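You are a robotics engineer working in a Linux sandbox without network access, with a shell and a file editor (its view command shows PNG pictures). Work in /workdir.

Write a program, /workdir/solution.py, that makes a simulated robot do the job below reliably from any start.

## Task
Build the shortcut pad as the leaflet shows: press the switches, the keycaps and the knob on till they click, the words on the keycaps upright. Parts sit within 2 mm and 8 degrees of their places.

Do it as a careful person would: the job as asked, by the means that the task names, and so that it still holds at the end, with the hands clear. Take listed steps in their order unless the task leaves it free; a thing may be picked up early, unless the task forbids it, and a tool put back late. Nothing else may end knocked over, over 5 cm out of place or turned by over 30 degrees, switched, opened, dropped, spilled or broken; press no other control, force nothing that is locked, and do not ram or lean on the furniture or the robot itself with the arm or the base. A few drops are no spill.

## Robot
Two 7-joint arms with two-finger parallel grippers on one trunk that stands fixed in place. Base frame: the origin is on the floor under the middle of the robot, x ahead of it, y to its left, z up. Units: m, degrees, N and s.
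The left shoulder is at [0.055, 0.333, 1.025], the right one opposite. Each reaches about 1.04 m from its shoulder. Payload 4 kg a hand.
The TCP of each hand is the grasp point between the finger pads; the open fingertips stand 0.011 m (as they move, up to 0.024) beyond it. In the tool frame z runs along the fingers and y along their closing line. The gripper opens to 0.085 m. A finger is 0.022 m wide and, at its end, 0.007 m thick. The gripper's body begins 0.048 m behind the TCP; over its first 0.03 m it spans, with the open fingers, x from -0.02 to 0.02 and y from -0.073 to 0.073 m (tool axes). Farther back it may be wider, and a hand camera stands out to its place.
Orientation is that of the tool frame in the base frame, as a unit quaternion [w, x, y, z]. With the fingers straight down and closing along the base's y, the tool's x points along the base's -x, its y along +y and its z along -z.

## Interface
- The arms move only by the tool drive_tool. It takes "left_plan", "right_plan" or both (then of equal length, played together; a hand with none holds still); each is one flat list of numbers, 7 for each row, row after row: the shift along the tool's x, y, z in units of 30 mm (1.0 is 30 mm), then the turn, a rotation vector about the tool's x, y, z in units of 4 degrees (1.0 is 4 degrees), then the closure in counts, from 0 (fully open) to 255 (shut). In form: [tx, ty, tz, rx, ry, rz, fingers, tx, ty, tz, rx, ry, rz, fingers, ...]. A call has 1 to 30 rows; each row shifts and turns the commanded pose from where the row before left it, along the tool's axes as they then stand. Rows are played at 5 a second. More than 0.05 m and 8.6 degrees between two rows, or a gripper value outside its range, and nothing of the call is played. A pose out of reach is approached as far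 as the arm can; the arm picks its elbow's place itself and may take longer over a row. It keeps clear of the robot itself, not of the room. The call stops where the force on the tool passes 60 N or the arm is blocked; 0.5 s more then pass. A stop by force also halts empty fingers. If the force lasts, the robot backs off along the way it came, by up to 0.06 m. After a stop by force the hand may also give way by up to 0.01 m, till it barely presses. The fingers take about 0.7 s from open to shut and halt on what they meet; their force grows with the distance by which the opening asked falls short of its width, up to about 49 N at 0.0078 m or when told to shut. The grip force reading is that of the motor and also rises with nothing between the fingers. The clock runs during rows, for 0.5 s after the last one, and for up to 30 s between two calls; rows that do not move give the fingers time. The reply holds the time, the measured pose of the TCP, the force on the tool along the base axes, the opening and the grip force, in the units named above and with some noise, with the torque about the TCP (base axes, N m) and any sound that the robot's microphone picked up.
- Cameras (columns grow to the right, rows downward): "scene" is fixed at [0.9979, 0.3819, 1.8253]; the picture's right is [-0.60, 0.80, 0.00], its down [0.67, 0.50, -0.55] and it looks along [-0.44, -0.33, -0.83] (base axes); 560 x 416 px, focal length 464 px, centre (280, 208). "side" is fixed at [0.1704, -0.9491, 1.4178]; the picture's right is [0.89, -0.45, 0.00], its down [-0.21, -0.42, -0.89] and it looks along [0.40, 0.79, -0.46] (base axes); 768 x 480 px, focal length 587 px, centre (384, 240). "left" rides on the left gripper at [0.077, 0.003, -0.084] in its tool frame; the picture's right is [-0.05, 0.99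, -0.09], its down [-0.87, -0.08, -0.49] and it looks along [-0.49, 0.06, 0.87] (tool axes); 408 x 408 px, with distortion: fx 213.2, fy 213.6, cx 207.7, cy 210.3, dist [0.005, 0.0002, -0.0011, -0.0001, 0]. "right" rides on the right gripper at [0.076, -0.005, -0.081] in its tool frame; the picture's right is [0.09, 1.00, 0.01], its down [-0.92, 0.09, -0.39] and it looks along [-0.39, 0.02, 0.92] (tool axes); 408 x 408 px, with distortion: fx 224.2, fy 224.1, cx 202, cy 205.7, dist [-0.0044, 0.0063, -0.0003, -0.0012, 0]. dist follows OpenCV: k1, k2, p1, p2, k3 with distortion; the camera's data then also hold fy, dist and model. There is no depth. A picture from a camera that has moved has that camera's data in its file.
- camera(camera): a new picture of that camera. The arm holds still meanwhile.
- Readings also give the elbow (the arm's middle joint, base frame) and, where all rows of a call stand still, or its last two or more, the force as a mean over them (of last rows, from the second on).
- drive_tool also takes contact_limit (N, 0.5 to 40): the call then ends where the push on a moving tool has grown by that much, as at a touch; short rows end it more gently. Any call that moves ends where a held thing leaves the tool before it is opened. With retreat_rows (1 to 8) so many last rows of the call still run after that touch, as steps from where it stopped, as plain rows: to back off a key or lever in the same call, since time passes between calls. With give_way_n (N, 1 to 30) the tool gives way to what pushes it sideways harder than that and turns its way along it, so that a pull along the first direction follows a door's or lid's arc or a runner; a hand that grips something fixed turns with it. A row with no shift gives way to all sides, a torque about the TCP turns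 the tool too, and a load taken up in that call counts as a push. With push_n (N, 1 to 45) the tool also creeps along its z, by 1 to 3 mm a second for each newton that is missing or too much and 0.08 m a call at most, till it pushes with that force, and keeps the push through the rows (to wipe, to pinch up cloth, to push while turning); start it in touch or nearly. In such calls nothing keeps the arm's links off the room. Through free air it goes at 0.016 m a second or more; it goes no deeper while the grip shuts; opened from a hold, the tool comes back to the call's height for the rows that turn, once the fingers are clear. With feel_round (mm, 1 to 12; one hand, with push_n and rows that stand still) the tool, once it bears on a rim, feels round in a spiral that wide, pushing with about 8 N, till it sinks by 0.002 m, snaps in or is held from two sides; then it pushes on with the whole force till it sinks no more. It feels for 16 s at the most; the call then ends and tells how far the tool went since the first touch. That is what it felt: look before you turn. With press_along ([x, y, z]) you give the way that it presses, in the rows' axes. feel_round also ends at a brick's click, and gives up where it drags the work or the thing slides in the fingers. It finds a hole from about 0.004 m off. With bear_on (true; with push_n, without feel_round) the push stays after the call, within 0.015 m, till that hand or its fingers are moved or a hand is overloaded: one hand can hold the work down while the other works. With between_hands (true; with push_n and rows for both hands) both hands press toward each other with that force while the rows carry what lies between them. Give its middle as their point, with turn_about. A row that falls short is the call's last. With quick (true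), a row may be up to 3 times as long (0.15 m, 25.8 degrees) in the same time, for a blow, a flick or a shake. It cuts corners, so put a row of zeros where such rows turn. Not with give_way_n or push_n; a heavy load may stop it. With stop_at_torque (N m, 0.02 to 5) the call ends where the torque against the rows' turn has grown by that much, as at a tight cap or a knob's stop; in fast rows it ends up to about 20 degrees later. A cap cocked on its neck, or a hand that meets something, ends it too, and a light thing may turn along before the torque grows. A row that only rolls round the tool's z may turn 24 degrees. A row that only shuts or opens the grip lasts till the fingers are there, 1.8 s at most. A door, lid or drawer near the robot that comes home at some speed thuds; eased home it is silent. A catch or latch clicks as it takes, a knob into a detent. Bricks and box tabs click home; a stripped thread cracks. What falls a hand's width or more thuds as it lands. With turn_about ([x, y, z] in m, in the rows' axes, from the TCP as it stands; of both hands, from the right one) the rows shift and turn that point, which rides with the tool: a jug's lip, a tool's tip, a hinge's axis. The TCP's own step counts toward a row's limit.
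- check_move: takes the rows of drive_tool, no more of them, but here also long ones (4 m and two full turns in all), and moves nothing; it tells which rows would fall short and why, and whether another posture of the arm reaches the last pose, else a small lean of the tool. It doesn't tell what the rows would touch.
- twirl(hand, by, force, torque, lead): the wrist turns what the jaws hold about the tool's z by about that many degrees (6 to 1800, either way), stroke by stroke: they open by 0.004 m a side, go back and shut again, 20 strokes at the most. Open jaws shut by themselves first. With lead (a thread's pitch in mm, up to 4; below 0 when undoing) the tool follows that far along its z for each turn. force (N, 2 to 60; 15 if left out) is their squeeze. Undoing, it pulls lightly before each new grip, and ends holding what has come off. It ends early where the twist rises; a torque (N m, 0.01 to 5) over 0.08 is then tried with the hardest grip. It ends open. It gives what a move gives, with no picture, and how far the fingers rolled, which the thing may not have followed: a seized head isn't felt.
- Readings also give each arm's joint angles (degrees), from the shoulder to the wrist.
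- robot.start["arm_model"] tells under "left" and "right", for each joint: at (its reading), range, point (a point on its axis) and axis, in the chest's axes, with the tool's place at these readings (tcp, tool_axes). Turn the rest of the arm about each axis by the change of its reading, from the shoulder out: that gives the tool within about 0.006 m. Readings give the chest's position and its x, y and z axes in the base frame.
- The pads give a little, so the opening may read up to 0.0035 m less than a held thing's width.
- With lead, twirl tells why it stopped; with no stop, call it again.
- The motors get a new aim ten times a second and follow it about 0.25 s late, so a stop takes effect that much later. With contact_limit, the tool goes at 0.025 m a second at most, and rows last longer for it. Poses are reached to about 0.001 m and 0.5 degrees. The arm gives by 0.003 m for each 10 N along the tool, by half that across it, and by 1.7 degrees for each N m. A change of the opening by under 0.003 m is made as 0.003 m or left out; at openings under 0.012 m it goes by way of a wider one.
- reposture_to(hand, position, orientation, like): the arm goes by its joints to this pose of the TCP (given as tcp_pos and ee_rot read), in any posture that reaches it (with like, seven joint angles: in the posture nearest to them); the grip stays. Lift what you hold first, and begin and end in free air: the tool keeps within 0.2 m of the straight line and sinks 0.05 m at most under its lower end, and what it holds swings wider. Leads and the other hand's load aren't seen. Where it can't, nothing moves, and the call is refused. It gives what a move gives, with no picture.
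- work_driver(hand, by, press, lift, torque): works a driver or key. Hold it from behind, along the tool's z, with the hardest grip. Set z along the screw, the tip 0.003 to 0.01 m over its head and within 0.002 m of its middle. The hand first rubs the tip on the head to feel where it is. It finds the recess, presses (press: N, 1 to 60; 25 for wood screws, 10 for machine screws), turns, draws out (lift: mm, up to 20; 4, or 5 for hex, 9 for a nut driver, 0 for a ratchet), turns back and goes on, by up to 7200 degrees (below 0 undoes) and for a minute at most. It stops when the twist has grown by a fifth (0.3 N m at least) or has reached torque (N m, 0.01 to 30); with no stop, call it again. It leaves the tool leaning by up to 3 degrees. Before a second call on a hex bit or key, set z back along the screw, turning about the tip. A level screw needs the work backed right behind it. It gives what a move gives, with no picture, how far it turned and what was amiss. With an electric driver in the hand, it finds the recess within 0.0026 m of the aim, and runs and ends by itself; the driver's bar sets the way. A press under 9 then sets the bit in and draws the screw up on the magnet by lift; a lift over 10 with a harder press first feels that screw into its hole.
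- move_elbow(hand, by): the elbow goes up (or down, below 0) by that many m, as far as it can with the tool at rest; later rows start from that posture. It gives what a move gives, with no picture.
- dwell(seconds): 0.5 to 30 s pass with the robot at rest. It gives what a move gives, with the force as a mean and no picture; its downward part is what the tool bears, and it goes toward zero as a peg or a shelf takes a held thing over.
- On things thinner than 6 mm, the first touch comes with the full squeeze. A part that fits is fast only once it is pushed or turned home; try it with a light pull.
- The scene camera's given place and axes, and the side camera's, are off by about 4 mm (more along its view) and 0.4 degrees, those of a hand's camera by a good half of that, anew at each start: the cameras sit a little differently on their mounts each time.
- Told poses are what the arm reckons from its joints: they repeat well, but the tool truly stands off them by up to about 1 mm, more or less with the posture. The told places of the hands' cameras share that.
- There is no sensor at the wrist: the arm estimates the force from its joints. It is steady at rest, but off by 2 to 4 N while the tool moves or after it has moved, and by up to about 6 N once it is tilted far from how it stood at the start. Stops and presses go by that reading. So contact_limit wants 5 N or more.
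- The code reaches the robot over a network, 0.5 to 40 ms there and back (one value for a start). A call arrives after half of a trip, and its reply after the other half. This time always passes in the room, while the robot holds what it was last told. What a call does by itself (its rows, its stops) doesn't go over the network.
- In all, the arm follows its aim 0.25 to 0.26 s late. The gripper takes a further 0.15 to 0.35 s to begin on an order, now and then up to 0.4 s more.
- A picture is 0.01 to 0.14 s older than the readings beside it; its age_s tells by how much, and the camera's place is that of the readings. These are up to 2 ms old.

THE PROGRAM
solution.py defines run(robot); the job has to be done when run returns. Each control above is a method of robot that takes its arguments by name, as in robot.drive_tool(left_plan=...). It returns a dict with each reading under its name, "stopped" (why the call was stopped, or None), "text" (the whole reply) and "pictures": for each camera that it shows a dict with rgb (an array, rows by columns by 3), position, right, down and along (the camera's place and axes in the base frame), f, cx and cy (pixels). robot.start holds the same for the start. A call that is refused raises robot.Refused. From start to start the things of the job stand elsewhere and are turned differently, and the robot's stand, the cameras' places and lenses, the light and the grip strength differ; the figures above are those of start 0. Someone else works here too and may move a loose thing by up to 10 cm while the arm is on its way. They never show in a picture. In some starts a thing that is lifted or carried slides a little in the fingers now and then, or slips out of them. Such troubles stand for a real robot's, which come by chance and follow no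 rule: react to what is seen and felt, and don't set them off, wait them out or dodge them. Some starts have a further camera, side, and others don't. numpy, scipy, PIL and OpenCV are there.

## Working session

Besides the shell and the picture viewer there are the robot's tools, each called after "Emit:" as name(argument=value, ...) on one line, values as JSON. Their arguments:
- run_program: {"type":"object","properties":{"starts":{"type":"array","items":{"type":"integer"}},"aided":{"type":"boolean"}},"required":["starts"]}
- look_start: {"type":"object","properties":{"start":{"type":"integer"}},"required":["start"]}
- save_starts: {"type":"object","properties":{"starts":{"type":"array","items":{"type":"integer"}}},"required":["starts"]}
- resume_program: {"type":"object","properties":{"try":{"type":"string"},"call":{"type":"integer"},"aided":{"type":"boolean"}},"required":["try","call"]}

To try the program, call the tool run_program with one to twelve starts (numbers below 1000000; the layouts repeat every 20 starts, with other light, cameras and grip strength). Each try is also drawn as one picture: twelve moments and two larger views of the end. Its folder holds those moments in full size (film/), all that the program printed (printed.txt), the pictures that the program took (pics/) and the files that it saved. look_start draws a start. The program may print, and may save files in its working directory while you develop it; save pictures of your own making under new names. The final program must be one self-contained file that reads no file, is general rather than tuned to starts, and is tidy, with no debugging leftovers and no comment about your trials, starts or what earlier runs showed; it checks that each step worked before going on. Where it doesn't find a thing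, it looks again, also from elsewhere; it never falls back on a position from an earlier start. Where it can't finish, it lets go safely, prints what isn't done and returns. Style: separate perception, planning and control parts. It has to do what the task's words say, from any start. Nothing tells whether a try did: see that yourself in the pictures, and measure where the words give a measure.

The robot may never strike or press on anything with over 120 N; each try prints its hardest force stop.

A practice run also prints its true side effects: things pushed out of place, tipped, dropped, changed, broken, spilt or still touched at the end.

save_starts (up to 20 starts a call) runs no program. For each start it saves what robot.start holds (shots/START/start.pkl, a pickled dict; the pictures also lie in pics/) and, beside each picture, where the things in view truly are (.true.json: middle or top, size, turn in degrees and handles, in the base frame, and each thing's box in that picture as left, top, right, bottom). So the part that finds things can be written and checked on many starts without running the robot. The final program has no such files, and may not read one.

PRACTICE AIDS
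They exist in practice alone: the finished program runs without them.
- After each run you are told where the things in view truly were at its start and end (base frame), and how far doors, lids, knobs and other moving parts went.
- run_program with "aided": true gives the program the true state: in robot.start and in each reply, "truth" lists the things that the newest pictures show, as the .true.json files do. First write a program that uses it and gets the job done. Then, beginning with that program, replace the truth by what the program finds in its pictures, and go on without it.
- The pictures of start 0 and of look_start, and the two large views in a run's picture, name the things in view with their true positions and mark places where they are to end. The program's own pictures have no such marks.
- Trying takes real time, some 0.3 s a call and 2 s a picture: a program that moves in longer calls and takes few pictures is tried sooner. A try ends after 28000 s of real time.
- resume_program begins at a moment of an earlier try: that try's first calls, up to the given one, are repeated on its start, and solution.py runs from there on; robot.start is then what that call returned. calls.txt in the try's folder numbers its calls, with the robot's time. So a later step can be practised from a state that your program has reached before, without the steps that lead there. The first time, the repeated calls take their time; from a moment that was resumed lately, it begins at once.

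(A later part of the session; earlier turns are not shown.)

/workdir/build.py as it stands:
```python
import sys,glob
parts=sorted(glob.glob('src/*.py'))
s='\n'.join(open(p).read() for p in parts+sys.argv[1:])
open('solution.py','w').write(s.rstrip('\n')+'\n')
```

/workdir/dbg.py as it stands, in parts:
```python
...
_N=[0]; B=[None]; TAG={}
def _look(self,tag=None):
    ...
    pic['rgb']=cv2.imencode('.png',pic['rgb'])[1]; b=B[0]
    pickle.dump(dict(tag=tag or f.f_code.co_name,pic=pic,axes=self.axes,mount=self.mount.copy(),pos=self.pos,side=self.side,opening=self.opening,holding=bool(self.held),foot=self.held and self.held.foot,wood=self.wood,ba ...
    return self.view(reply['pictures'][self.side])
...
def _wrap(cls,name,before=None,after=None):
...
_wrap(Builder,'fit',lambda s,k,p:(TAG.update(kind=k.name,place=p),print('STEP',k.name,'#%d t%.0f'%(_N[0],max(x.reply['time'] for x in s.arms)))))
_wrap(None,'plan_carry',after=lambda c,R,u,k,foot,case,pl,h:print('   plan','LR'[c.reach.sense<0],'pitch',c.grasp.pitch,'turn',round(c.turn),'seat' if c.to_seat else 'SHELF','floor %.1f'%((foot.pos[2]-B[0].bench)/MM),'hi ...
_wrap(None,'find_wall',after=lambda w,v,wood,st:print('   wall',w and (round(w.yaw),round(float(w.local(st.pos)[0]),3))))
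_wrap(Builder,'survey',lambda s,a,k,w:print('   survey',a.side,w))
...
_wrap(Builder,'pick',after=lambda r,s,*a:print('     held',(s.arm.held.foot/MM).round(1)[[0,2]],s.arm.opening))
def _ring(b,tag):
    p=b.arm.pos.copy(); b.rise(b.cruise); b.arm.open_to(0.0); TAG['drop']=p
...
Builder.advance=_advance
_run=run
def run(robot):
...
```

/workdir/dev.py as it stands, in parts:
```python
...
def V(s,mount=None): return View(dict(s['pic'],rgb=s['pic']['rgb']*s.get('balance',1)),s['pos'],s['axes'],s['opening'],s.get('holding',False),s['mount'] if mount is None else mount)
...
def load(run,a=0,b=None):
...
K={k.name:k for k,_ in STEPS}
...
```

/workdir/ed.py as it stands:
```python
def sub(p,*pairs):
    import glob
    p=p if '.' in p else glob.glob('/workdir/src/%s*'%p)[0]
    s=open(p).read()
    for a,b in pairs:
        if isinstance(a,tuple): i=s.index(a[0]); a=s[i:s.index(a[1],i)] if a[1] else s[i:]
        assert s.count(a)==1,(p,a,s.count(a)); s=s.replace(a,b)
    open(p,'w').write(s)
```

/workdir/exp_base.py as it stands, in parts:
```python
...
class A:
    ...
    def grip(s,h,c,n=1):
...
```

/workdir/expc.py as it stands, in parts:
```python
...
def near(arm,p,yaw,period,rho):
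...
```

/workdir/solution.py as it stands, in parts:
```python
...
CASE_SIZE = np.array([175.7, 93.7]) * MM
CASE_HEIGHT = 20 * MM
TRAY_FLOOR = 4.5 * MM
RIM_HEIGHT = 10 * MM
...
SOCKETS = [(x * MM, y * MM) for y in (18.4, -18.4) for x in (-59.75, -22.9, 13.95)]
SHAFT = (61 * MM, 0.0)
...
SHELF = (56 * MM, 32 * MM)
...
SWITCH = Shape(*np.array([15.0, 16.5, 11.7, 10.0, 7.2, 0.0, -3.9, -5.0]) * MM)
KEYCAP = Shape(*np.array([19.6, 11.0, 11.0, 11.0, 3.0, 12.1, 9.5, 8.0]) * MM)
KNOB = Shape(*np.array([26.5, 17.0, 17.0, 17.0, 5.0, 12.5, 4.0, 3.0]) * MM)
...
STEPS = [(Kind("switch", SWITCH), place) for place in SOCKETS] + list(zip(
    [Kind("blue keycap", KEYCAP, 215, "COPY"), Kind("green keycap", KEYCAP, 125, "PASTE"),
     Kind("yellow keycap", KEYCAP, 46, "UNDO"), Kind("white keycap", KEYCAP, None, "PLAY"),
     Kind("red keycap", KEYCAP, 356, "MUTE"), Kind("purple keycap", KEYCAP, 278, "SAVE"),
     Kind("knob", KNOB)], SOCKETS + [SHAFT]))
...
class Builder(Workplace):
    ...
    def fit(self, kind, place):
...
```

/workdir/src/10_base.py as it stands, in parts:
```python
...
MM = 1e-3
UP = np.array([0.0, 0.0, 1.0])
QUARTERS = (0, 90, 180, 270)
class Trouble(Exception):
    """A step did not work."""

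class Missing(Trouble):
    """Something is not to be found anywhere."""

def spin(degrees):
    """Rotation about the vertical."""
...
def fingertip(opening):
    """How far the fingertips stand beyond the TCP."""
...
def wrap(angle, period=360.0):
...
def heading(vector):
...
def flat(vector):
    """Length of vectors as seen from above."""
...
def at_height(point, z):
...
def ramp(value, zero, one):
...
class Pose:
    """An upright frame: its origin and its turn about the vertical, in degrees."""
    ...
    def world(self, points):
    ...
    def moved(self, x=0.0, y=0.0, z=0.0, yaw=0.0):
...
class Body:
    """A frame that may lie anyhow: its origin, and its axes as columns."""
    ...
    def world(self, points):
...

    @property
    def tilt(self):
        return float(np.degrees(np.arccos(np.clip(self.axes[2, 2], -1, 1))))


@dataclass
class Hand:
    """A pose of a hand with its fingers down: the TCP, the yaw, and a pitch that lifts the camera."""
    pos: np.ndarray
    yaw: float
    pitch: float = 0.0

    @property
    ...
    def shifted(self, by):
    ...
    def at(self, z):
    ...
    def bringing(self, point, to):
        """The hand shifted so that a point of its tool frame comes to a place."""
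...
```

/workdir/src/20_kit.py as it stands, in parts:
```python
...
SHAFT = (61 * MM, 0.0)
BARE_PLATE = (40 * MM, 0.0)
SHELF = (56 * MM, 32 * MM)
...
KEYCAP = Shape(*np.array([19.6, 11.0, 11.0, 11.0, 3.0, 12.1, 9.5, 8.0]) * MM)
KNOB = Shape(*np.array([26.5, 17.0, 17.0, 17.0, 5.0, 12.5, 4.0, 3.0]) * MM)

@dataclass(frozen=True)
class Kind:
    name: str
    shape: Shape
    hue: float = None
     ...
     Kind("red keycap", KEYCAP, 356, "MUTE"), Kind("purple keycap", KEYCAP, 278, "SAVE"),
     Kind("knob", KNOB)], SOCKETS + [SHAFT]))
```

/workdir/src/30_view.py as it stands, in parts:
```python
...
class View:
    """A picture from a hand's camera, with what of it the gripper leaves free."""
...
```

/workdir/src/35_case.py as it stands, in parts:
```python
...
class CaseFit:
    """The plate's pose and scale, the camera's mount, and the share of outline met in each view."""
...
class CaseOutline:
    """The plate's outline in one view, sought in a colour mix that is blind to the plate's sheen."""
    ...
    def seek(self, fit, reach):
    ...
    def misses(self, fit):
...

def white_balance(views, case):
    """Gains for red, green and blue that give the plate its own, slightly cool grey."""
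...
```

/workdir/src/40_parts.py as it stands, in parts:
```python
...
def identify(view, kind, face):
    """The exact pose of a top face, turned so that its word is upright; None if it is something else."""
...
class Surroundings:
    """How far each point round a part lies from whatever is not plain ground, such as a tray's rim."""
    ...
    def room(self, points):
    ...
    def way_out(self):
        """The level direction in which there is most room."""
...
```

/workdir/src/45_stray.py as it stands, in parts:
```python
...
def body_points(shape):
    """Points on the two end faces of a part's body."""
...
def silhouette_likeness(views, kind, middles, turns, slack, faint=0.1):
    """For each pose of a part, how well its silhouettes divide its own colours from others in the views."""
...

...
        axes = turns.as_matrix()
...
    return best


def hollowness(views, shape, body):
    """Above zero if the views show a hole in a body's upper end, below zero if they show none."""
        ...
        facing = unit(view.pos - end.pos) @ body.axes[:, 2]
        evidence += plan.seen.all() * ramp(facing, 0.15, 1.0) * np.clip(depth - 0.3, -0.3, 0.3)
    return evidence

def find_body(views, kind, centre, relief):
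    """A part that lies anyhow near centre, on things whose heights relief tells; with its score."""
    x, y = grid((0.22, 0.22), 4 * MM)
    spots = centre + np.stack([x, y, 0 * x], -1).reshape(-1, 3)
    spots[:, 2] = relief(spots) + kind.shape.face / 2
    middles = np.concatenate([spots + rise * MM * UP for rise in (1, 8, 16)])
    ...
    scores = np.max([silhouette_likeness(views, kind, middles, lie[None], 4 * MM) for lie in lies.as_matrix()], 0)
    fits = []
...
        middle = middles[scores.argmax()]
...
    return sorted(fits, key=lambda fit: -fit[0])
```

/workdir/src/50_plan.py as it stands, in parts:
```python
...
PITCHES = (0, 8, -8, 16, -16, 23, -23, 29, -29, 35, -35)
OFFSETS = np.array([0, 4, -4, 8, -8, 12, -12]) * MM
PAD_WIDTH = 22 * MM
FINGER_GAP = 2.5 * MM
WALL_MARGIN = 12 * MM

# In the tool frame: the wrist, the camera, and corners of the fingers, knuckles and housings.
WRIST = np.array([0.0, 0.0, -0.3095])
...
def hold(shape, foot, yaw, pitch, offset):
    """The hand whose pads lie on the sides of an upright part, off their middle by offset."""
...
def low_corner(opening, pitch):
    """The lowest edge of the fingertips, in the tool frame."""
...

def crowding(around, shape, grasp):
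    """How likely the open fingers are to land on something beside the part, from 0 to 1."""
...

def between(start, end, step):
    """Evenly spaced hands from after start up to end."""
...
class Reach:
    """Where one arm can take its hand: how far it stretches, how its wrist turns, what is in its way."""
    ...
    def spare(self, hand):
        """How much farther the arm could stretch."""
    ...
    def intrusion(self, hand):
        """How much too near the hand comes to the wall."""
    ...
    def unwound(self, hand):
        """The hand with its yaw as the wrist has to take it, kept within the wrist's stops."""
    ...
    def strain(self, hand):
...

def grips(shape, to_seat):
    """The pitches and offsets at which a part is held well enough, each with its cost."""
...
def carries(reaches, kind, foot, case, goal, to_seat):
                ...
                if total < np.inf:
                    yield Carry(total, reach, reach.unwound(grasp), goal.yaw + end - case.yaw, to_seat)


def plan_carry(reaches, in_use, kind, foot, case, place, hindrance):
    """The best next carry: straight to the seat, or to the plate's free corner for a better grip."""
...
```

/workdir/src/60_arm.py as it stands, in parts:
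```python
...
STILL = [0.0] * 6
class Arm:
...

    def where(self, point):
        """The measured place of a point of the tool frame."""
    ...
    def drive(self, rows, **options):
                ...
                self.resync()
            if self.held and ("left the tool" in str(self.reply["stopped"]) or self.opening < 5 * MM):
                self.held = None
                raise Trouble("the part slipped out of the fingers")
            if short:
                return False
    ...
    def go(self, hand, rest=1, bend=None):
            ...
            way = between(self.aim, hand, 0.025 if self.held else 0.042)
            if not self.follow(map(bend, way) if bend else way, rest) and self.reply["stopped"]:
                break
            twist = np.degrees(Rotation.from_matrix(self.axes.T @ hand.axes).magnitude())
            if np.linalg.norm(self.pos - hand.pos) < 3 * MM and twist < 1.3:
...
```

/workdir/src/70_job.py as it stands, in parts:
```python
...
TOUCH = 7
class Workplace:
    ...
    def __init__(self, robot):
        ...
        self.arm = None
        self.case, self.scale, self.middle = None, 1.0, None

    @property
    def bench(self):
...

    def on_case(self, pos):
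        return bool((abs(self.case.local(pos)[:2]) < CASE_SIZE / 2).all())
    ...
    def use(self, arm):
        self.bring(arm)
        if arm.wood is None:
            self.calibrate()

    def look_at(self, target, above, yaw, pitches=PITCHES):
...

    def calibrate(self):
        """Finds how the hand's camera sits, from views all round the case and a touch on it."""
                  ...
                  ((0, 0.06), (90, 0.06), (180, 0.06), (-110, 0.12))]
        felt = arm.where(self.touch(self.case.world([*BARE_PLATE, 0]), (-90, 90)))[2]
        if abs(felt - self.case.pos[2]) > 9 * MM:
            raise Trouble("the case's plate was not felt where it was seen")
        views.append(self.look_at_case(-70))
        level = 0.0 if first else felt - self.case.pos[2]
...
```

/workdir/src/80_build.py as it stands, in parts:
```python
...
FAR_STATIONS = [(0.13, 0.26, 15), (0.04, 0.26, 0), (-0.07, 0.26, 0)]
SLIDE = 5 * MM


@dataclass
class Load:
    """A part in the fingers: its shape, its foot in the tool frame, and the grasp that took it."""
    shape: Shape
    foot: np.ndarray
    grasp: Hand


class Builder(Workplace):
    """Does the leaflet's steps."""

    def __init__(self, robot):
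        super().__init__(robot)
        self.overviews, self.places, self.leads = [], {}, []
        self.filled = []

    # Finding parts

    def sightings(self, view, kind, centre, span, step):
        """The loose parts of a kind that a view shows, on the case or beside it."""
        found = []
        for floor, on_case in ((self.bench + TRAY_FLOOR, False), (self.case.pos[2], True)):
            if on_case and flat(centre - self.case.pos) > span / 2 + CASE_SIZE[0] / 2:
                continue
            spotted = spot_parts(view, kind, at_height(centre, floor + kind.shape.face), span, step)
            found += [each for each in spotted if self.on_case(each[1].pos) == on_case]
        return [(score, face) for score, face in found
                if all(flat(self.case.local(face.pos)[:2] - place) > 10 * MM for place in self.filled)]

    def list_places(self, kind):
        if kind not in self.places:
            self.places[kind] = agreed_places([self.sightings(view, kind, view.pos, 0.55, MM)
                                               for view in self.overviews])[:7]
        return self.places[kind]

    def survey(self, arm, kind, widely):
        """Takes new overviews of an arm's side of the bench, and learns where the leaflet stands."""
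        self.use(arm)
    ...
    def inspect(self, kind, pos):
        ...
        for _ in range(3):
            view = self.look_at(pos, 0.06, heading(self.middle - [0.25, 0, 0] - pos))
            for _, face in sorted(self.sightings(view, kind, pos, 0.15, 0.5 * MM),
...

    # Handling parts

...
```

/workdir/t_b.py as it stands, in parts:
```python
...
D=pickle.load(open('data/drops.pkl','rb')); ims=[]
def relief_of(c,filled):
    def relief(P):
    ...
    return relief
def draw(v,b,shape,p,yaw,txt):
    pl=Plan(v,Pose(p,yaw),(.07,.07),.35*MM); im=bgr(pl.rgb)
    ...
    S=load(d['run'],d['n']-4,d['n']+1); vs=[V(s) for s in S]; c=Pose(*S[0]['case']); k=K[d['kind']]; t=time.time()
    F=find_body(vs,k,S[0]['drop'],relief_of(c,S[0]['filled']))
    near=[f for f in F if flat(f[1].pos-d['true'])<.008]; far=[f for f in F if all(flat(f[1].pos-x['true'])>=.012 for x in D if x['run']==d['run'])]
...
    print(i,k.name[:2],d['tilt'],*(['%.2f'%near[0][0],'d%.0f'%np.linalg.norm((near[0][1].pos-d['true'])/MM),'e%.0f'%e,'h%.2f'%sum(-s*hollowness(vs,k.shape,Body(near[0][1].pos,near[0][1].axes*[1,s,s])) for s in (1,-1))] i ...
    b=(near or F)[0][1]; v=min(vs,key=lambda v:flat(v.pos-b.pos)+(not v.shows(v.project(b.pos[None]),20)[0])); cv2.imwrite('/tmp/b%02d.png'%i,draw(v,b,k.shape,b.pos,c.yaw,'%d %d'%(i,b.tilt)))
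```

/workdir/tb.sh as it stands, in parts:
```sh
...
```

View /workdir/pics/a.png

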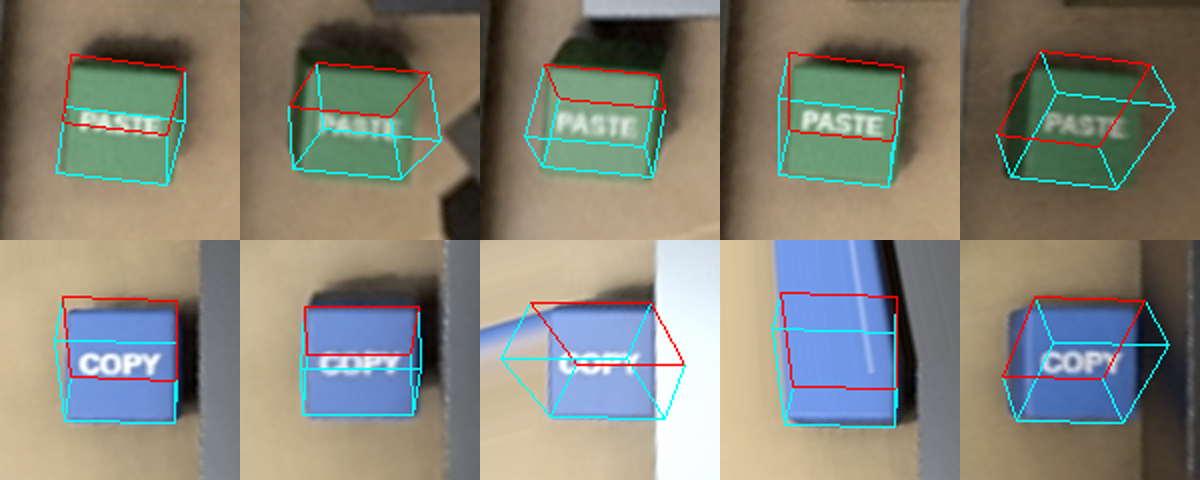

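```bash
cd /workdir && cat > /tmp/e.py <<'EOF'
from ed import sub
sub('45',(('def fit_body','def hollowness'),'''def fit_body(views, kind, middle, relief, tilts):
    """The best pose of a part near a place, with its score, by ever finer random trials from some tilts."""
    random, square = np.random.default_rng(0), not any(np.mod(tilts, 90))
    angles = np.c_[random.uniform(0, 360, 900), random.choice(tilts, 900), random.uniform(0, 90 * (not square), 900)]
    middles, turns = middle + random.normal(0, 2.5 * MM, (900, 3)), Rotation.from_euler("ZYZ", angles, degrees=True)
    for slack in np.array([3, 2.5, 2, 1.6, 1.3, 1, 0.8, 0.6, 0.6, 0.6]) * MM:
        axes = turns.as_matrix()
        points = middles[:, None] + body_points(kind.shape) @ axes.transpose(0, 2, 1)
        unsunk = ramp((points[..., 2] - relief(points)).min(1), -15 * MM, -0.5 * MM)
        scores = unsunk * silhouette_likeness(views, kind, middles, axes, slack, max(0.1, 0.2 * MM / slack))
        parents = np.repeat(np.argsort(-scores)[:25], 8 if square else 20)
        best = scores.max() * (1.0 if square else 0.96), Body(middles[parents[0]], axes[parents[0]])
        changes = slack * random.uniform(0.05, 1.0, (len(parents), 1)) * random.normal(size=(len(parents), 6))
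        changes[:, 3:5] *= not square
        middles = middles[parents] + changes[:, :3]
        turns = Rotation.from_rotvec(changes[:, 3:] / (6 * MM)) * turns[parents]
    return best


'''),('np.clip(depth - 0.14, -0.2, 0.2)','np.clip(depth - 0.3, -0.3, 0.3)'),
(('    fits = []\n',None),'''    fits = []
    while len(fits) < 8 and scores.max() > 0.3:
        middle = middles[scores.argmax()]
        scores[flat(middles - middle) < 14 * MM] = 0
        _, body = max((fit_body(views, kind, middle, relief, np.arange(0, 181, step)) for step in (90, 10)),
                      key=lambda fit: fit[0])
        if kind.shape is not SWITCH:
            body = min(body, Body(body.pos, body.axes * [1, -1, -1]), key=lambda each: hollowness(views, kind.shape, each))
        fits.append((silhouette_likeness(views, kind, body.pos[None], body.axes[None], MM)[0], body))
    return sorted(fits, key=lambda fit: -fit[0])
'''))
sub('t_b.py',("e=near and min(abs(near[0][1].tilt-d['tilt']),abs(180-near[0][1].tilt-d['tilt']) if k.shape is not SWITCH else 999)","e=near and abs(near[0][1].tilt-d['tilt'])"),
("'h%.2f,%.2f'%tuple(hollowness(vs,k.shape,Body(near[0][1].pos,near[0][1].axes*[1,s,s])) for s in np.sign(near[0][1].axes[2,2])*np.array([1,-1]))","'h%.2f'%sum(-s*hollowness(vs,k.shape,Body(near[0][1].pos,near[0][1].axes*[1,s,s])) for s in (1,-1))"))
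EOF
python3 /tmp/e.py; sh tb.sh
```

```text
0 wh 154 0.94 d1 e1 h0.97 /0.54 | 1 re 25 0.97 d1 e8 h0.99 /0.44 | 2 pu 0 0.93 d1 e0 h1.38  | 3 kn 22 0.90 d1 e6 h1.16 /0.79 | 4 ye 180 1.00 d1 e0 h1.33 /0.65 | 5 kn 0 0.89 d2 e7 h1.33 /0.60 | 6 ye 90 0.97 d3 e0 h0.07 /0.66 | 7 wh 0 0.92 d1 e0 h0.87 /0.71 | 8 kn 90 0.80 d2 e10 h0.16 /0.71 | 9 bl 0 0.92 d2 e0 h0.85  | 10 gr 177 1.00 d1 e3 h1.35  | 11 ye 155 1.00 d1 e3 h0.77 /0.69 | 12 wh 0 0.92 d1 e14 h0.77 /0.64 | 13 re 22 0.96 d1 e2 h0.63 /0.43 | 14 kn 0 0.91 d1 e6 h0.82 /0.72 | 15 bl 90 0.89 d3 e14 h0.04  | 16 gr 152 0.98 d2 e1 h1.09  | 17 ye 180 0.97 d1 e0 h1.08 /0.63 | 18 wh 0 0.96 d2 e0 h0.63 /0.73 | 19 pu 0 0.91 d2 e0 h1.36  | 20 kn 0 0.94 d2 e6 h1.35 /0.66 | 21 sw 0 0.96 d1 e0 h-0.47 /0.62 | 22 sw 99 0.81 d3 e1 h-0.10 /0.62 | 23 sw 150 0.78 d3 e22 h-1.11 /0.74 | 24 sw 0 0.89 d4 e3 h-0.20 /0.67 | 25 sw 99 0.81 d2 e3 h-0.03 /0.66 | 26 gr 0 0.92 d5 e46 h0.52  | 27 ye 0 0.99 d1 e0 h0.96 /0.72 | 28 wh 33 0.93 d0 e1 h0.56 /0.66 | 29 re 180 0.93 d0 e0 h1.22 /0.49 | 30 kn 0 0.92 d0 e0 h1.06 /0.69 | 
```

```bash
cd /workdir && cat > /tmp/t.py <<'EOF'
from dev import *
A=load('018_start29'); case=Pose(np.array([.5,0,.87]),-90)
for side in ('right','left'):
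    s=[x for x in A if x['side']==side][0]; p=s['pic']; off=(p['position']-s['pos'])@s['axes']; R=s['axes'].T@np.array([p['right'],p['down'],p['along']]).T
    shape=SWITCH if side=='right' else KEYCAP
    for turn in QUARTERS:
        out=[]
        for pitch in (-35,-16,0,16,35):
            n=[]
            for place in SOCKETS+[SHAFT]:
                h=hold(shape,case.world([*place,shape.perched+.004]),case.yaw+turn,pitch,0); a=h.axes@R
                v=View(dict(p,position=h.world(off),right=a[:,0],down=a[:,1],along=a[:,2]),h.pos,h.axes,shape.width,True,np.zeros(6))
                o=CaseOutline(v,case); o.seek(CaseFit(case,1,np.zeros(6)),3); n.append(abs(o.NORMALS[o.sought,:2]).sum(0))
            out.append(np.min(n,0).astype(int).tolist())
        print(side,turn,out)
EOF
python3 /tmp/t.py
```

```text
right 0 [[0, 56], [3, 32], [0, 24], [0, 19], [22, 15]]
right 90 [[23, 25], [17, 3], [13, 3], [11, 3], [9, 43]]
right 180 [[0, 56], [3, 38], [0, 26], [0, 20], [22, 16]]
right 270 [[22, 25], [18, 5], [14, 2], [7, 2], [6, 40]]
left 0 [[0, 55], [0, 30], [0, 23], [0, 18], [22, 12]]
left 90 [[22, 23], [19, 3], [15, 5], [7, 5], [3, 43]]
left 180 [[0, 55], [0, 37], [0, 28], [0, 23], [22, 16]]
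left 270 [[22, 23], [18, 4], [14, 5], [10, 5], [7, 43]]
```

```bash
cd /workdir && cp -r src src_bak_018 && cat > /tmp/e.py <<'EOF'
from ed import sub
sub('10',('''class Missing(''','''class Slip(Trouble):
    """A part has left the fingers."""


class Missing('''))
sub('20',('BARE_PLATE = (40 * MM, 0.0)','BARE_SPOTS = [(40 * MM, 0.0), (62 * MM, -31 * MM)]'),('12.5, 4.0, 3.0]','12.5, 3.6, 2.2]'),
('''class Kind:
''','''class Kind:
    """A kind of part, with the hue (degrees) of a coloured keycap and the word on it."""
'''),('''SOCKETS + [SHAFT]))
''','''SOCKETS + [SHAFT]))

# The pad as square blocks, each with its width and the height of its top over the plate.
SHAFT_BLOCKS = [(6, 12), (11, 3)]
SEATED_BLOCKS = {SWITCH: [(15, 6.7), (6, 11.5)], KEYCAP: [(19.6, 19)], KNOB: [(26.5, 19.2)]}


class Relief:
    """The heights of the bench, the case and the parts that the first so many steps have put on it."""

    def __init__(self, case, steps_done):
        blocks = [(SHAFT, block) for block in SHAFT_BLOCKS]
        blocks += [(place, block) for kind, place in STEPS[:steps_done] for block in SEATED_BLOCKS[kind.shape]]
        self.case = case
        self.blocks = np.array([[0, 0, *CASE_SIZE, 0]]
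                               + [[*place, width * MM, width * MM, top * MM] for place, (width, top) in blocks])
        self.summit = case.pos[2] + self.blocks[:, 4].max()

    def under(self, points, margin=0.0):
        """The height under each point, with every block grown sideways by margin."""
        local = self.case.local(points)
        height = np.full(local.shape[:-1], -CASE_HEIGHT)
        for x, y, length, width, top in self.blocks:
            over = (abs(local[..., 0] - x) < length / 2 + margin) & (abs(local[..., 1] - y) < width / 2 + margin)
            height[over & (height < top)] = top
        return height + self.case.pos[2]
'''))
sub('35',('''def white_balance''','''def case_stands(view, fit):
    """Whether what a view shows of the plate's outline is still where a fit has it."""
    edges = CaseOutline(view, fit.pose)
    edges.seek(fit, 7)
    return (edges.found & (abs(edges.misses(fit)) < 2.5)).sum() > max(0.6 * edges.sought.sum(), 4)


def white_balance'''))
sub('45',('''        unsunk = ramp((points[..., 2] - relief(points)).min(1), -15 * MM, -0.5 * MM)
        scores = unsunk *''','''        lift = (points[..., 2] - relief.under(points, -1.5 * MM)).min(1)
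        resting = ramp(lift, -15 * MM, -0.5 * MM) * ramp(lift, 40 * MM, 7 * MM)
        scores = resting *'''),('relief(spots)','relief.under(spots)'),
('def find_body(','def find_bodies('),('"""A part that lies anyhow near centre, on things whose heights relief tells; with its score."""','"""Scored poses of parts of one kind that lie anyhow near centre, best first."""'))
sub('50',(('def crowding','def between'),'''def finger_points(width):
    """Points on the outside of the fingers as they stand open round a width, in the tool frame."""
    return np.array([[x * half, side * (width / 2 + FINGER_GAP + out), fingertip(width) - up]
                     for x in np.linspace(-1, 1, 5) for side in (-1, 1) for half, out, up in FINGER])


def crowding(around, points):
    """How likely points of the fingers are to land on something beside a part, from 0 to 1."""
    low = ramp(points[:, 2] - around.foot.pos[2], RIM_HEIGHT + MM, RIM_HEIGHT - 3 * MM)
    return float((ramp(around.room(points), 6 * MM, -1.5 * MM) ** 2 * (0.15 + 0.85 * low)).max())


def hindrance(carry, around, relief, missed):
    """The cost of what is in the way of a grasp, and of its likeness to grasps that have missed."""
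    grasp = carry.grasp
    points = grasp.world(finger_points(carry.width))
    cost = sum(1.0 + 3 * (np.linalg.norm(grasp.pos - other.pos) < 3 * MM) for other in missed
               if flat(grasp.pos - other.pos) < 0.03 and abs(wrap(grasp.yaw - other.yaw, 180)) < 20)
    for margin, weight in ((2 * MM, 4), (0.0, 12)):
        cost += weight * np.sqrt(ramp((relief.under(points, margin) - points[:, 2]).max(), 0.0, 6 * MM))
    return cost + (8 * crowding(around, points) if around.foot.pos[2] < relief.case.pos[2] - 8 * MM else 0)


'''),('''# In the tool frame: the wrist''','''# Across a finger: half its width, how far out from the pad's face, and how far up from the tip.
FINGER = np.array([(half, out, up) for half, out, ups in (
    (11, 0, (0, 6, 12, 20)), (11, 7, (0, 6, 12, 20)), (7.5, 13.5, (6, 12, 20))) for up in ups]) * MM

# In the tool frame: the wrist'''),
(('''@dataclass
class Carry''','def grips'),'''@dataclass
class Carry:
    """A part's way in one grip, to its seat or else to the shelf, which is the plate's free corner.

    The pads close on width. The part hangs that far under the TCP, and foot is the point of the
    tool frame on which it will stand. At the goal the hand has that pitch and turn against the case."""
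    cost: float
    reach: Reach
    grasp: Hand
    width: float
    hang: float
    foot: np.ndarray
    pitch: float
    turn: float
    to_seat: bool = False


'''),
('''                    yield Carry(total, reach, reach.unwound(grasp), goal.yaw + end - case.yaw, to_seat)''','''                    yield Carry(total, reach, reach.unwound(grasp), shape.width, grasp.pos[2] - foot.pos[2],
                                (foot.pos - grasp.pos) @ grasp.axes, pitch, goal.yaw + end - case.yaw, to_seat)'''),
(('def plan_carry',None),'''def upright_carries(reaches, kind, foot, case, place):
    """The ways to take an upright part straight to its seat, or to the shelf for a better grip."""
    seat = case.moved(*place, kind.shape.home)
    yield from carries(reaches, kind, foot, case, seat, True)
    for turn in QUARTERS if kind.word else (0,):
        shelf = case.moved(*SHELF, yaw=turn)
        onward = list(carries(reaches, kind, shelf, case, seat, True))
        for reach in reaches:
            rest = 2.5 + min((later.cost + ARM_CHANGE * (later.reach is not reach) for later in onward),
                             default=20 + abs(wrap(turn)) / 10)
            for carry in carries([reach], kind, foot, case, shelf, False):
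                yield replace(carry, cost=carry.cost + rest)


def closing_lines(shape, body):
    """The hand's yaws at which the pads can close on a tumbled part, each with the width and a cost."""
    x, y, top = body.axes.T
    lines = [(x, shape.width), (y, shape.width), (top, shape.face)]
    if shape is KNOB:
        level = spin(heading(top) + 90)[:, 0]
        lines[:2] = [(Rotation.from_rotvec(top * angle, degrees=True).apply(level), shape.width)
                     for angle in range(0, 180, 30)]
    for line, width in lines:
        if abs(line[2]) < 0.6:
            for turn in (90, 270):
                yield heading(line) + turn, width, 12 * line[2] ** 2


def rolls(body, yaw):
    """Pitches at the grasp and at the shelf that leave a part on a face, the cheaper the more upright."""
    ahead, across, up = body.axes[:, 2] @ spin(yaw)
    lean = np.degrees(np.arctan2(ahead, up))
    for pitch in ROLL_PITCHES:
        if abs(across) > 0.7:
            yield pitch, pitch, 14.0
            continue
        for goal in (0, 90, -90, 180):
            wanted = pitch + wrap(goal - lean)
            end = float(np.clip(wanted, ROLL_PITCHES[0], ROLL_PITCHES[-1]))
            if abs(wanted - end) < (21 if goal % 180 else 33):
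                yield pitch, end, ((wanted - end) / 12) ** 2 + abs(goal) / 9


def righting_carries(reaches, shape, body, case):
    """The ways to take a tumbled part to the shelf and to roll it toward upright on the way."""
    lowest = body.world(body_points(shape))[:, 2].min()
    for reach, (yaw, width, line_cost) in itertools.product(reaches, closing_lines(shape, body)):
        for pitch, end, roll_cost in rolls(body, yaw):
            start, finish = Hand(body.pos, yaw, pitch), Hand(body.pos, yaw, end)
            height = -(body_points(shape) @ (finish.axes @ start.axes.T @ body.axes)[2]).min()
            goal = case.world([*SHELF, height])
            ends = {turn: reach.strain(Hand(goal, case.yaw + turn, end).bringing(fingertip(width) * UP, goal))
                    for turn in SHELF_TURNS}
            turn = min(ends, key=ends.get)
            for aside, beyond in itertools.product(OFFSETS[:5], np.arange(-6, 1 if shape is KNOB else 7, 1.5) * MM):
                middle = np.array([aside, 0.0, fingertip(width) + beyond])
                grasp, foot = start.bringing(middle, body.pos), middle - height * finish.axes[2]
                gaps = (grasp.world(low_corner(width, pitch))[2] - lowest, (low_corner(width, end) - foot) @ finish.axes[2])
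                cost = (line_cost + roll_cost + reach.strain(grasp) + ends[turn] + (pitch ** 2 + end ** 2) / 2000
                        + (aside / (5 * MM)) ** 2 + ((beyond + 4 * MM) / (5 * MM)) ** 2
                        + sum(max(0.0, 1.5 - gap / MM) for gap in gaps) * 1.5)
                if cost < np.inf:
                    yield Carry(cost, reach, reach.unwound(grasp), width, middle[2] + 0.6 * shape.width, foot, end, turn)


def best_carry(options, in_use, around, relief, missed):
    """The cheapest of some carries, counting a change of arms and what is in the way."""
    best, least = None, np.inf
    for carry in sorted(options, key=lambda carry: carry.cost):
        if carry.cost < least:
            cost = carry.cost + ARM_CHANGE * (carry.reach is not in_use) + hindrance(carry, around, relief, missed)
            if cost < least:
                best, least = carry, cost
    if best is None:
        raise Trouble("the part lies where no hand can grip it")
    return best
'''),('''WALL_MARGIN = 12 * MM
''','''WALL_MARGIN = 12 * MM
ARM_CHANGE = 0.8
'''),('''OFFSETS =''','''ROLL_PITCHES = (-35, -24, -12, 0, 12, 24, 35, 42)
SHELF_TURNS = range(0, 360, 45)
OFFSETS ='''))
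sub('60',(('            if self.held and ("left','            if short:'),'''            if self.held and (self.slipped or self.opening < 5 * MM):
                load, self.held = self.held, None
                self.drive([STILL] * 3)
                self.held = load if self.opening > 8 * MM else None
                raise Slip("the part slipped in the fingers")
'''),('''    def where(self''','''    @property
    def slipped(self):
        return "left the tool" in str(self.reply["stopped"])

    def where(self'''),('''            if not self.follow(map(bend, way) if bend else way, rest) and self.reply["stopped"]:
''','''            self.follow(map(bend, way) if bend else way, rest)
            if self.reply["stopped"] and not self.slipped:
'''))
sub('70',('''self.middle = None, 1.0, None
''','''self.middle = None, 1.0, None
        self.steps_done = 0
'''),(('''    @property
    def cruise''','    def on_case'),'''    @property
    def relief(self):
        return Relief(self.case, self.steps_done)

    @property
    def cruise(self):
        """The TCP's height for level moves; a held part goes just over everything, so it cannot fall far."""
        if self.arm.held:
            return self.relief.summit + 6 * MM + self.arm.held.hang
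        return self.case.pos[2] + 0.06

'''),('''        self.bring(arm)
        if arm.wood is None:
            self.calibrate()
''','''        """Has an arm ready for work, with the case measured by its own camera."""
        changed = arm is not self.arm
        self.bring(arm)
        if arm.wood is None:
            self.calibrate()
        elif changed:
            self.measure_case()
'''),(('        felt = arm.where','        views.append(self.look_at_case(-70'),'''        felt = self.feel_plate()
'''),('''    def calibrate''','''    def feel_plate(self):
        """The plate's height, by a touch."""
        for spot in BARE_SPOTS:
            felt = self.arm.where(self.touch(self.case.world([*spot, 0]), (-90, 90)))[2]
            if abs(felt - self.case.pos[2]) < 9 * MM:
                return felt
        raise Trouble("the case's plate was not felt where it was seen")

    def calibrate'''))
EOF
python3 /tmp/e.py; python3 - <<'EOF'
s=open('/workdir/src/80_build.py').read()
a=s.index('    def sightings'); b=s.index('    # Handling parts')
find=s[a:b].rstrip()+'\n'
head=s[:s.index('SLIDE =')]
open('/workdir/src/75_find.py','w').write(head+'''# Where it looks at a part that has got loose: toward the fingers from over it, and sideways.
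RING = [(0, 0), (-0.06, 0), (-0.02, 0.075), (0.025, 0), (-0.02, -0.075)]


class Finder(Workplace):
    """Takes the cameras about to find the parts."""

    def __init__(self, robot):
        super().__init__(robot)
        self.overviews, self.places, self.leads = [], {}, []

    def facing(self, pos):
        """A frame at pos whose yaw keeps the fingers toward the robot and the middle of the bench."""
        return Pose(pos, heading(self.middle - [0.25, 0, 0] - pos))

'''+find.replace('heading(self.middle - [0.25, 0, 0] - pos))','self.facing(pos).yaw)').replace('for place in self.filled)]','for _, place in STEPS[:self.steps_done])]')+'''
    def examine(self, kind, pos, above):
        """The best unlisted part that lies anyhow near pos: its score, its pose, and the view from above."""
        frame = self.facing(pos)
        views = [self.look_at(frame.world([*offset, 0]), above, frame.yaw) for offset in RING]
        for score, body in find_bodies(views, kind, pos, self.relief):
            if kind.shape is not SWITCH or all(flat(body.pos - other) > 6 * MM for other in self.places.get(kind, [])):
                return score, body, views[0]
        return 0.0, None, None

    def find_stray(self, kind, pos, least):
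        """Seeks a part round the place where it got loose, however it lies; None if it is not there."""
        score, body, view = self.examine(kind, pos, 0.06)
        if score < least:
            score, body, view = max((self.examine(kind, pos + 0.09 * spin(yaw)[:, 0], 0.09) for yaw in QUARTERS),
                                    key=lambda found: found[0])
        if body and flat(body.pos - view.pos) > 0.025:
            score, body, view = self.examine(kind, body.pos, 0.06)
        return (body, view) if score > least else None

    def lies_level(self, shape, body):
        """Whether a part stands upright on the plate, a tray or the bench."""
        foot = body.pos[2] - shape.face / 2
        if self.on_case(body.pos):
            return body.tilt < 15 and abs(foot - self.case.pos[2]) < 2.2 * MM
        return body.tilt < 15 and foot < self.bench + TRAY_FLOOR + 2.2 * MM

    def misfit(self, view, kind, place):
        """How far a part that a view shows in its seat is shifted and turned; None if it shows none."""
        seat = self.case.moved(*place, kind.shape.home + kind.shape.face)
        face = identify(view, kind, seat)
        return face and (flat(face.pos - seat.pos), 0.0 if kind.shape is KNOB else abs(wrap(face.yaw - seat.yaw)))
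''')
open('/workdir/src/80_build.py','w').write('''
SLIDE = 5 * MM


class Builder(Finder):
    """Does the leaflet's steps."""

    def __init__(self, robot):
        super().__init__(robot)
        self.stray, self.drops, self.missed = None, [], []

    def pick(self, carry, around, leeway):
        """Grips a part, at most leeway too high; else draws it away from what keeps the fingers up."""
        arm, grasp = self.arm, carry.grasp
        corner = low_corner(carry.width, grasp.pitch)
        self.rise(self.cruise)
        arm.open_to(carry.width + 2 * FINGER_GAP)
        self.travel(grasp.at(self.cruise))
        if arm.follow([grasp.shifted(0.5 * MM * UP)], contact_limit=TOUCH):
            arm.settle(corner, grasp.world(corner), (1.2, 1.2, min(1.2, leeway / MM / 2)))
        arm.open_to(0.0)
        if abs(arm.opening - carry.width) < 2.5 * MM and arm.where(corner)[2] < grasp.world(corner)[2] + leeway:
            arm.held = replace(carry, foot=(grasp.world(carry.foot) - arm.pos) @ arm.axes * [1, 0, 1])
            return
        self.missed.append(grasp)
        if arm.opening > 3 * MM:
            arm.follow([arm.aim.shifted(10 * MM * around.way_out())], contact_limit=TOUCH)
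        self.let_go()
        raise Trouble("the fingers got no good grip")

    def let_go(self):
        self.stray = self.arm.tips
        self.arm.open_to(self.arm.opening + 4 * MM)
        self.rise(self.cruise)

    def put_back(self):
        arm = self.arm
        self.travel(arm.held.grasp.at(self.cruise))
        arm.follow([arm.held.grasp.shifted(3 * MM * UP)], contact_limit=TOUCH)
        arm.press(TOUCH)
        self.let_go()

    def approach(self, place, height):
        """Brings the held part's foot to a height over a place on the plate, following the case if it has moved."""
        arm, load = self.arm, self.arm.held
        for just_measured in (False, True):
            if just_measured:
                self.measure_case(load.turn, [load.pitch])
            goal = self.case.world([*place, height])
            hand = arm.reach.unwound(Hand(goal, self.case.yaw + load.turn, load.pitch).bringing(load.foot, goal))
            if arm.reach.spare(hand) < 4 * MM or arm.reach.intrusion(hand):
                raise Trouble("the case has gone out of reach")
            self.travel(hand.at(self.cruise))
            arm.follow([hand], contact_limit=TOUCH)
            if arm.pos[2] < hand.pos[2] + 2 * MM and (just_measured or case_stands(arm.look(), self.last_fit())):
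                return
        raise Trouble("something is in the way on the plate")

    def shelve(self):
        """Sets the held part down on the shelf."""
        self.approach(SHELF, 7 * MM)
        self.arm.press(TOUCH)
        self.let_go()

    def insert(self, shape, place):
        """Feels the held part into its seat and presses it home; False if it does not go in."""
        arm, load, snaps = self.arm, self.arm.held, self.arm.snaps

        def height():
            return arm.where(load.foot)[2] - self.case.pos[2]

        def entered():
            return arm.snaps > snaps or height() < (shape.perched + shape.entered) / 2

        self.approach(place, shape.perched + 4 * MM)
        arm.settle(load.foot, self.case.world([*place, 0]), (0.3, 0.3, np.inf))
        arm.press(TOUCH)
        if not shape.home - 2 * MM < height() < shape.perched + SLIDE:
            return False
        found = entered() or arm.feel_round() or entered()
        if arm.snaps == snaps and not (found and shape.home - 2 * MM < height() < shape.entered + SLIDE):
            return False
        self.press_till_click(snaps)
        foot = arm.where(load.foot)
        self.let_go()
        return arm.snaps > snaps or self.press_home(shape, foot)

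    def press_till_click(self, snaps):
        for force in (20, 32, 45):
            if self.arm.snaps == snaps:
                self.arm.press(force)

    def press_home(self, shape, pos):
        """Presses a part that has entered its seat with the fingertips; False if it does not get home."""
        arm, snaps, base = self.arm, self.arm.snaps, self.case.pos[2] + shape.height
        tips = self.touch(at_height(pos, base + shape.entered))
        if shape.home - 2 * MM < arm.where(tips)[2] - base < (shape.perched + shape.entered) / 2:
            self.press_till_click(snaps)
        return arm.snaps > snaps or -1.5 * MM < arm.where(tips)[2] - base - shape.home < 0.4 * MM

    def hold_by(self, options, around, leeway):
        """Takes a part by the best of some carries; False if the other arm has to look at it first."""
        carry = best_carry(options, self.arm.reach, around, self.relief, self.missed)
        if carry.reach is not self.arm.reach:
            self.use(next(arm for arm in self.arms if arm.reach is carry.reach))
            return False
        self.pick(carry, around, leeway)
        return True

    def rescue(self, kind, place, body, view):
        """Presses a stray part home if it has fallen into its seat, else takes it to the shelf; True if it is home."""
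        shape = kind.shape
        if body.tilt < 15 and flat(self.case.local(body.pos)[:2] - place) < 3 * MM:
            misfit = self.misfit(view, kind, place)
            if (not misfit or misfit[1] < 20) and self.press_home(shape, body.pos):
                return True
        foot = Pose(at_height(body.pos, body.world(body_points(shape))[:, 2].min()),
                    heading(min(body.axes.T, key=lambda axis: abs(axis[2]))))
        options = righting_carries([arm.reach for arm in self.arms], shape, body, self.case)
        if self.hold_by(options, Surroundings(view, shape, foot), 3 * MM):
            self.shelve()
        return False

    def advance(self, kind, place, sure):
        """Carries a part once, toward its seat or into it; True if it is home."""
        shape, found = kind.shape, None
        self.use(self.arm)
        if self.arm.held:
            self.put_back()
        if self.stray is not None:
            self.measure_case()
            lying = self.find_stray(kind, self.stray, sure)
            self.stray = lying and lying[0].pos
            found = lying and self.lies_level(shape, lying[0]) and self.inspect(kind, self.stray)
            if lying and not found:
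                return self.rescue(kind, place, *lying)
        foot, view = found or self.find_part(kind)
        options = upright_carries([arm.reach for arm in self.arms], kind, foot, self.case, place)
        if not self.hold_by(options, Surroundings(view, shape, foot), shape.side - shape.grip - 1.2 * MM):
            return False
        self.leads = []
        if self.arm.held.to_seat:
            return self.insert(shape, place)
        self.shelve()
        return False

    def fit(self, kind, place):
        """Does one step; if the part is not to be found, looks again and less strictly where parts were dropped."""
        sure = 0.77
        for _ in range(14):
            try:
                if self.advance(kind, place, sure):
                    self.steps_done += 1
                    self.stray, self.leads, self.missed = None, [], []
                    return
            except Missing:
                if not self.drops:
                    raise
                self.stray, sure = self.drops.pop(), 0.68
            except Trouble as trouble:
                print(f"{kind.name}: {trouble}")
                if isinstance(trouble, Slip):
                    self.stray = self.arm.tips
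                    self.drops.append(self.stray)
        raise Trouble(f"the {kind.name} could not be fitted")

    def check(self, kind, place):
        """Measures the case anew and looks at a part in its seat; False if it is not seen to sit right."""
        for turn in (-90, 90):
            misfit = self.misfit(self.measure_case(turn), kind, place)
            if misfit and misfit[0] < 2 * MM and misfit[1] < 8:
                return True
        return False

    def withdraw(self):
        if self.arm:
            if self.arm.held:
                self.put_back()
            self.park(self.arm)


def run(robot):
    builder = Builder(robot)
    try:
        builder.discover_case()
        for kind, place in STEPS:
            builder.fit(kind, place)
            if not builder.check(kind, place):
                print(f"The {kind.name} went home, but the pictures do not confirm how it sits.")
    except (Trouble, robot.Refused) as trouble:
        print(f"Stopped: {trouble}. Not fitted: {', '.join(kind.name for kind, _ in STEPS[builder.steps_done:])}.")
    try:
        builder.withdraw()
    except (Trouble, robot.Refused) as trouble:
        print(f"The hand could not be withdrawn: {trouble}.")
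''')
from ed import sub
sub('60',('''    @property
    def slipped''','''    @property
    def tips(self):
        return self.where(fingertip(self.opening) * UP)

    @property
    def slipped'''))
sub('dbg.py',(("_wrap(None,'plan_carry'","_wrap(None,'find_wall'"),'''_wrap(None,'best_carry',after=lambda c,o,u,a,r,m:print('   plan','LR'[c.reach.sense<0],'pitch',c.grasp.pitch,'turn',round(c.turn),'seat' if c.to_seat else 'SHELF',*['end %.0f'%c.pitch]*(c.pitch!=c.grasp.pitch),'floor %.1f'%((a.foot.pos[2]-B[0].bench)/MM),'cost %.1f+%.1f'%(c.cost,hindrance(c,a,r,m))))
_wrap(Builder,'examine',after=lambda r,s,k,p,a:print('   EXAM #%d %.2f'%(_N[0]-1,r[0]),r[1] and ((s.case.local(r[1].pos)/MM).round().astype(int).tolist(),round(r[1].tilt))))
_wrap(None,'case_stands',after=lambda r,*a:r or print('   ALERT case moved? #%d'%(_N[0]-1)))
_wrap(Builder,'misfit',after=lambda r,*a:(r and r[0]<1.2*MM and r[1]<4) or print('   ALERT misfit #%d'%(_N[0]-1),r and np.round([r[0]/MM,r[1]],1)))
'''),(('def _ring','_run=run'),''),("case=b.case and","done=b.steps_done,case=b.case and"))
sub('t_b.py',(('def relief_of','def draw'),'def relief_of(c,filled): return Relief(c,len(filled))\n'),('find_body(','find_bodies('))
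EOF
python3 build.py dbg.py && python3 -c "import solution"; cat > /tmp/t.py <<'EOF'
from t_b import *
R=[Reach('right'),Reach('left')]
for i in (0,1,3,4,6,8,10,11,13,15,16,17,22,23,25,28):
    d=D[i]; S=load(d['run'],d['n']-4,d['n']+1); vs=[V(s) for s in S]; c=Pose(*S[0]['case']); k=K[d['kind']]; rel=relief_of(c,S[0]['filled']); shape=k.shape
    body=min(find_bodies(vs,k,d['true'],rel)[:3],key=lambda f:flat(f[1].pos-d['true'])>.008)[1]; t=time.time()
    foot = Pose(at_height(body.pos, body.world(body_points(shape))[:, 2].min()),heading(min(body.axes.T, key=lambda axis: abs(axis[2]))))
    a=Surroundings(min(vs,key=lambda v:flat(v.pos-body.pos)),shape,foot); o=list(righting_carries(R,shape,body,c))
    b=best_carry(o,R[S[0]['side']=='left'],a,rel,[]); m=(body.pos-b.grasp.pos)@b.grasp.axes
    print(i,k.name[:2],round(body.tilt),'LR'[b.reach.sense<0],'w%.0f'%(b.width/MM),b.grasp.pitch,'->%.0f'%b.pitch,'turn',b.turn,'aside %.0f beyond %.1f'%(m[0]/MM,(m[2]-fingertip(b.width))/MM),'cost %.1f+%.1f'%(b.cost,hindrance(b,a,rel,[])),len(o),'%.1fs'%(time.time()-t))
EOF
python3 /tmp/t.py
```

```text
0 wh 65 L w20 -35 ->30 turn 225 aside 4 beyond 4.5 cost 4.8+0.0 1980 0.4s
1 re 31 L w20 0 ->30 turn 225 aside 0 beyond 3.0 cost 2.9+0.0 3100 0.5s
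3 kn 34 L w26 -24 ->10 turn 225 aside -0 beyond -4.5 cost 0.5+0.0 4330 0.8s
4 ye 180 L w20 42 ->-35 turn 135 aside -4 beyond 1.5 cost 14.8+0.0 2739 0.5s
6 ye 90 L w20 -35 ->42 turn 225 aside -0 beyond 1.5 cost 4.5+0.0 2253 0.4s
8 kn 81 L w26 -35 ->42 turn 225 aside -0 beyond 0.0 cost 2.4+1.2 2493 0.5s
10 gr 180 L w20 42 ->-35 turn 315 aside -4 beyond 1.5 cost 14.7+0.0 2901 0.5s
11 ye 147 L w20 -12 ->42 turn 225 aside 0 beyond -0.0 cost 12.1+0.0 2969 0.5s
13 re 30 L w20 -24 ->6 turn 225 aside -0 beyond -3.0 cost 0.6+0.0 3157 0.5s
15 bl 105 L w20 0 ->15 turn 225 aside 4 beyond 1.5 cost 12.0+1.2 2520 0.6s
16 gr 151 L w20 -35 ->26 turn 225 aside 0 beyond -1.5 cost 11.4+0.0 2850 0.5s
17 ye 180 L w20 -35 ->42 turn 225 aside 4 beyond 1.5 cost 14.8+0.2 2730 0.5s
22 sw 98 R w15 42 ->-35 turn 180 aside -0 beyond 1.5 cost 6.0+0.0 900 0.4s
23 sw 173 R w15 -35 ->42 turn 270 aside -0 beyond 1.5 cost 13.9+0.0 2104 0.4s
25 sw 104 R w15 -35 ->42 turn 270 aside -0 beyond 0.0 cost 7.9+1.2 1112 0.4s
28 wh 37 L w20 -24 ->13 turn 225 aside -0 beyond -1.5 cost 0.8+0.0 3240 0.5s
```

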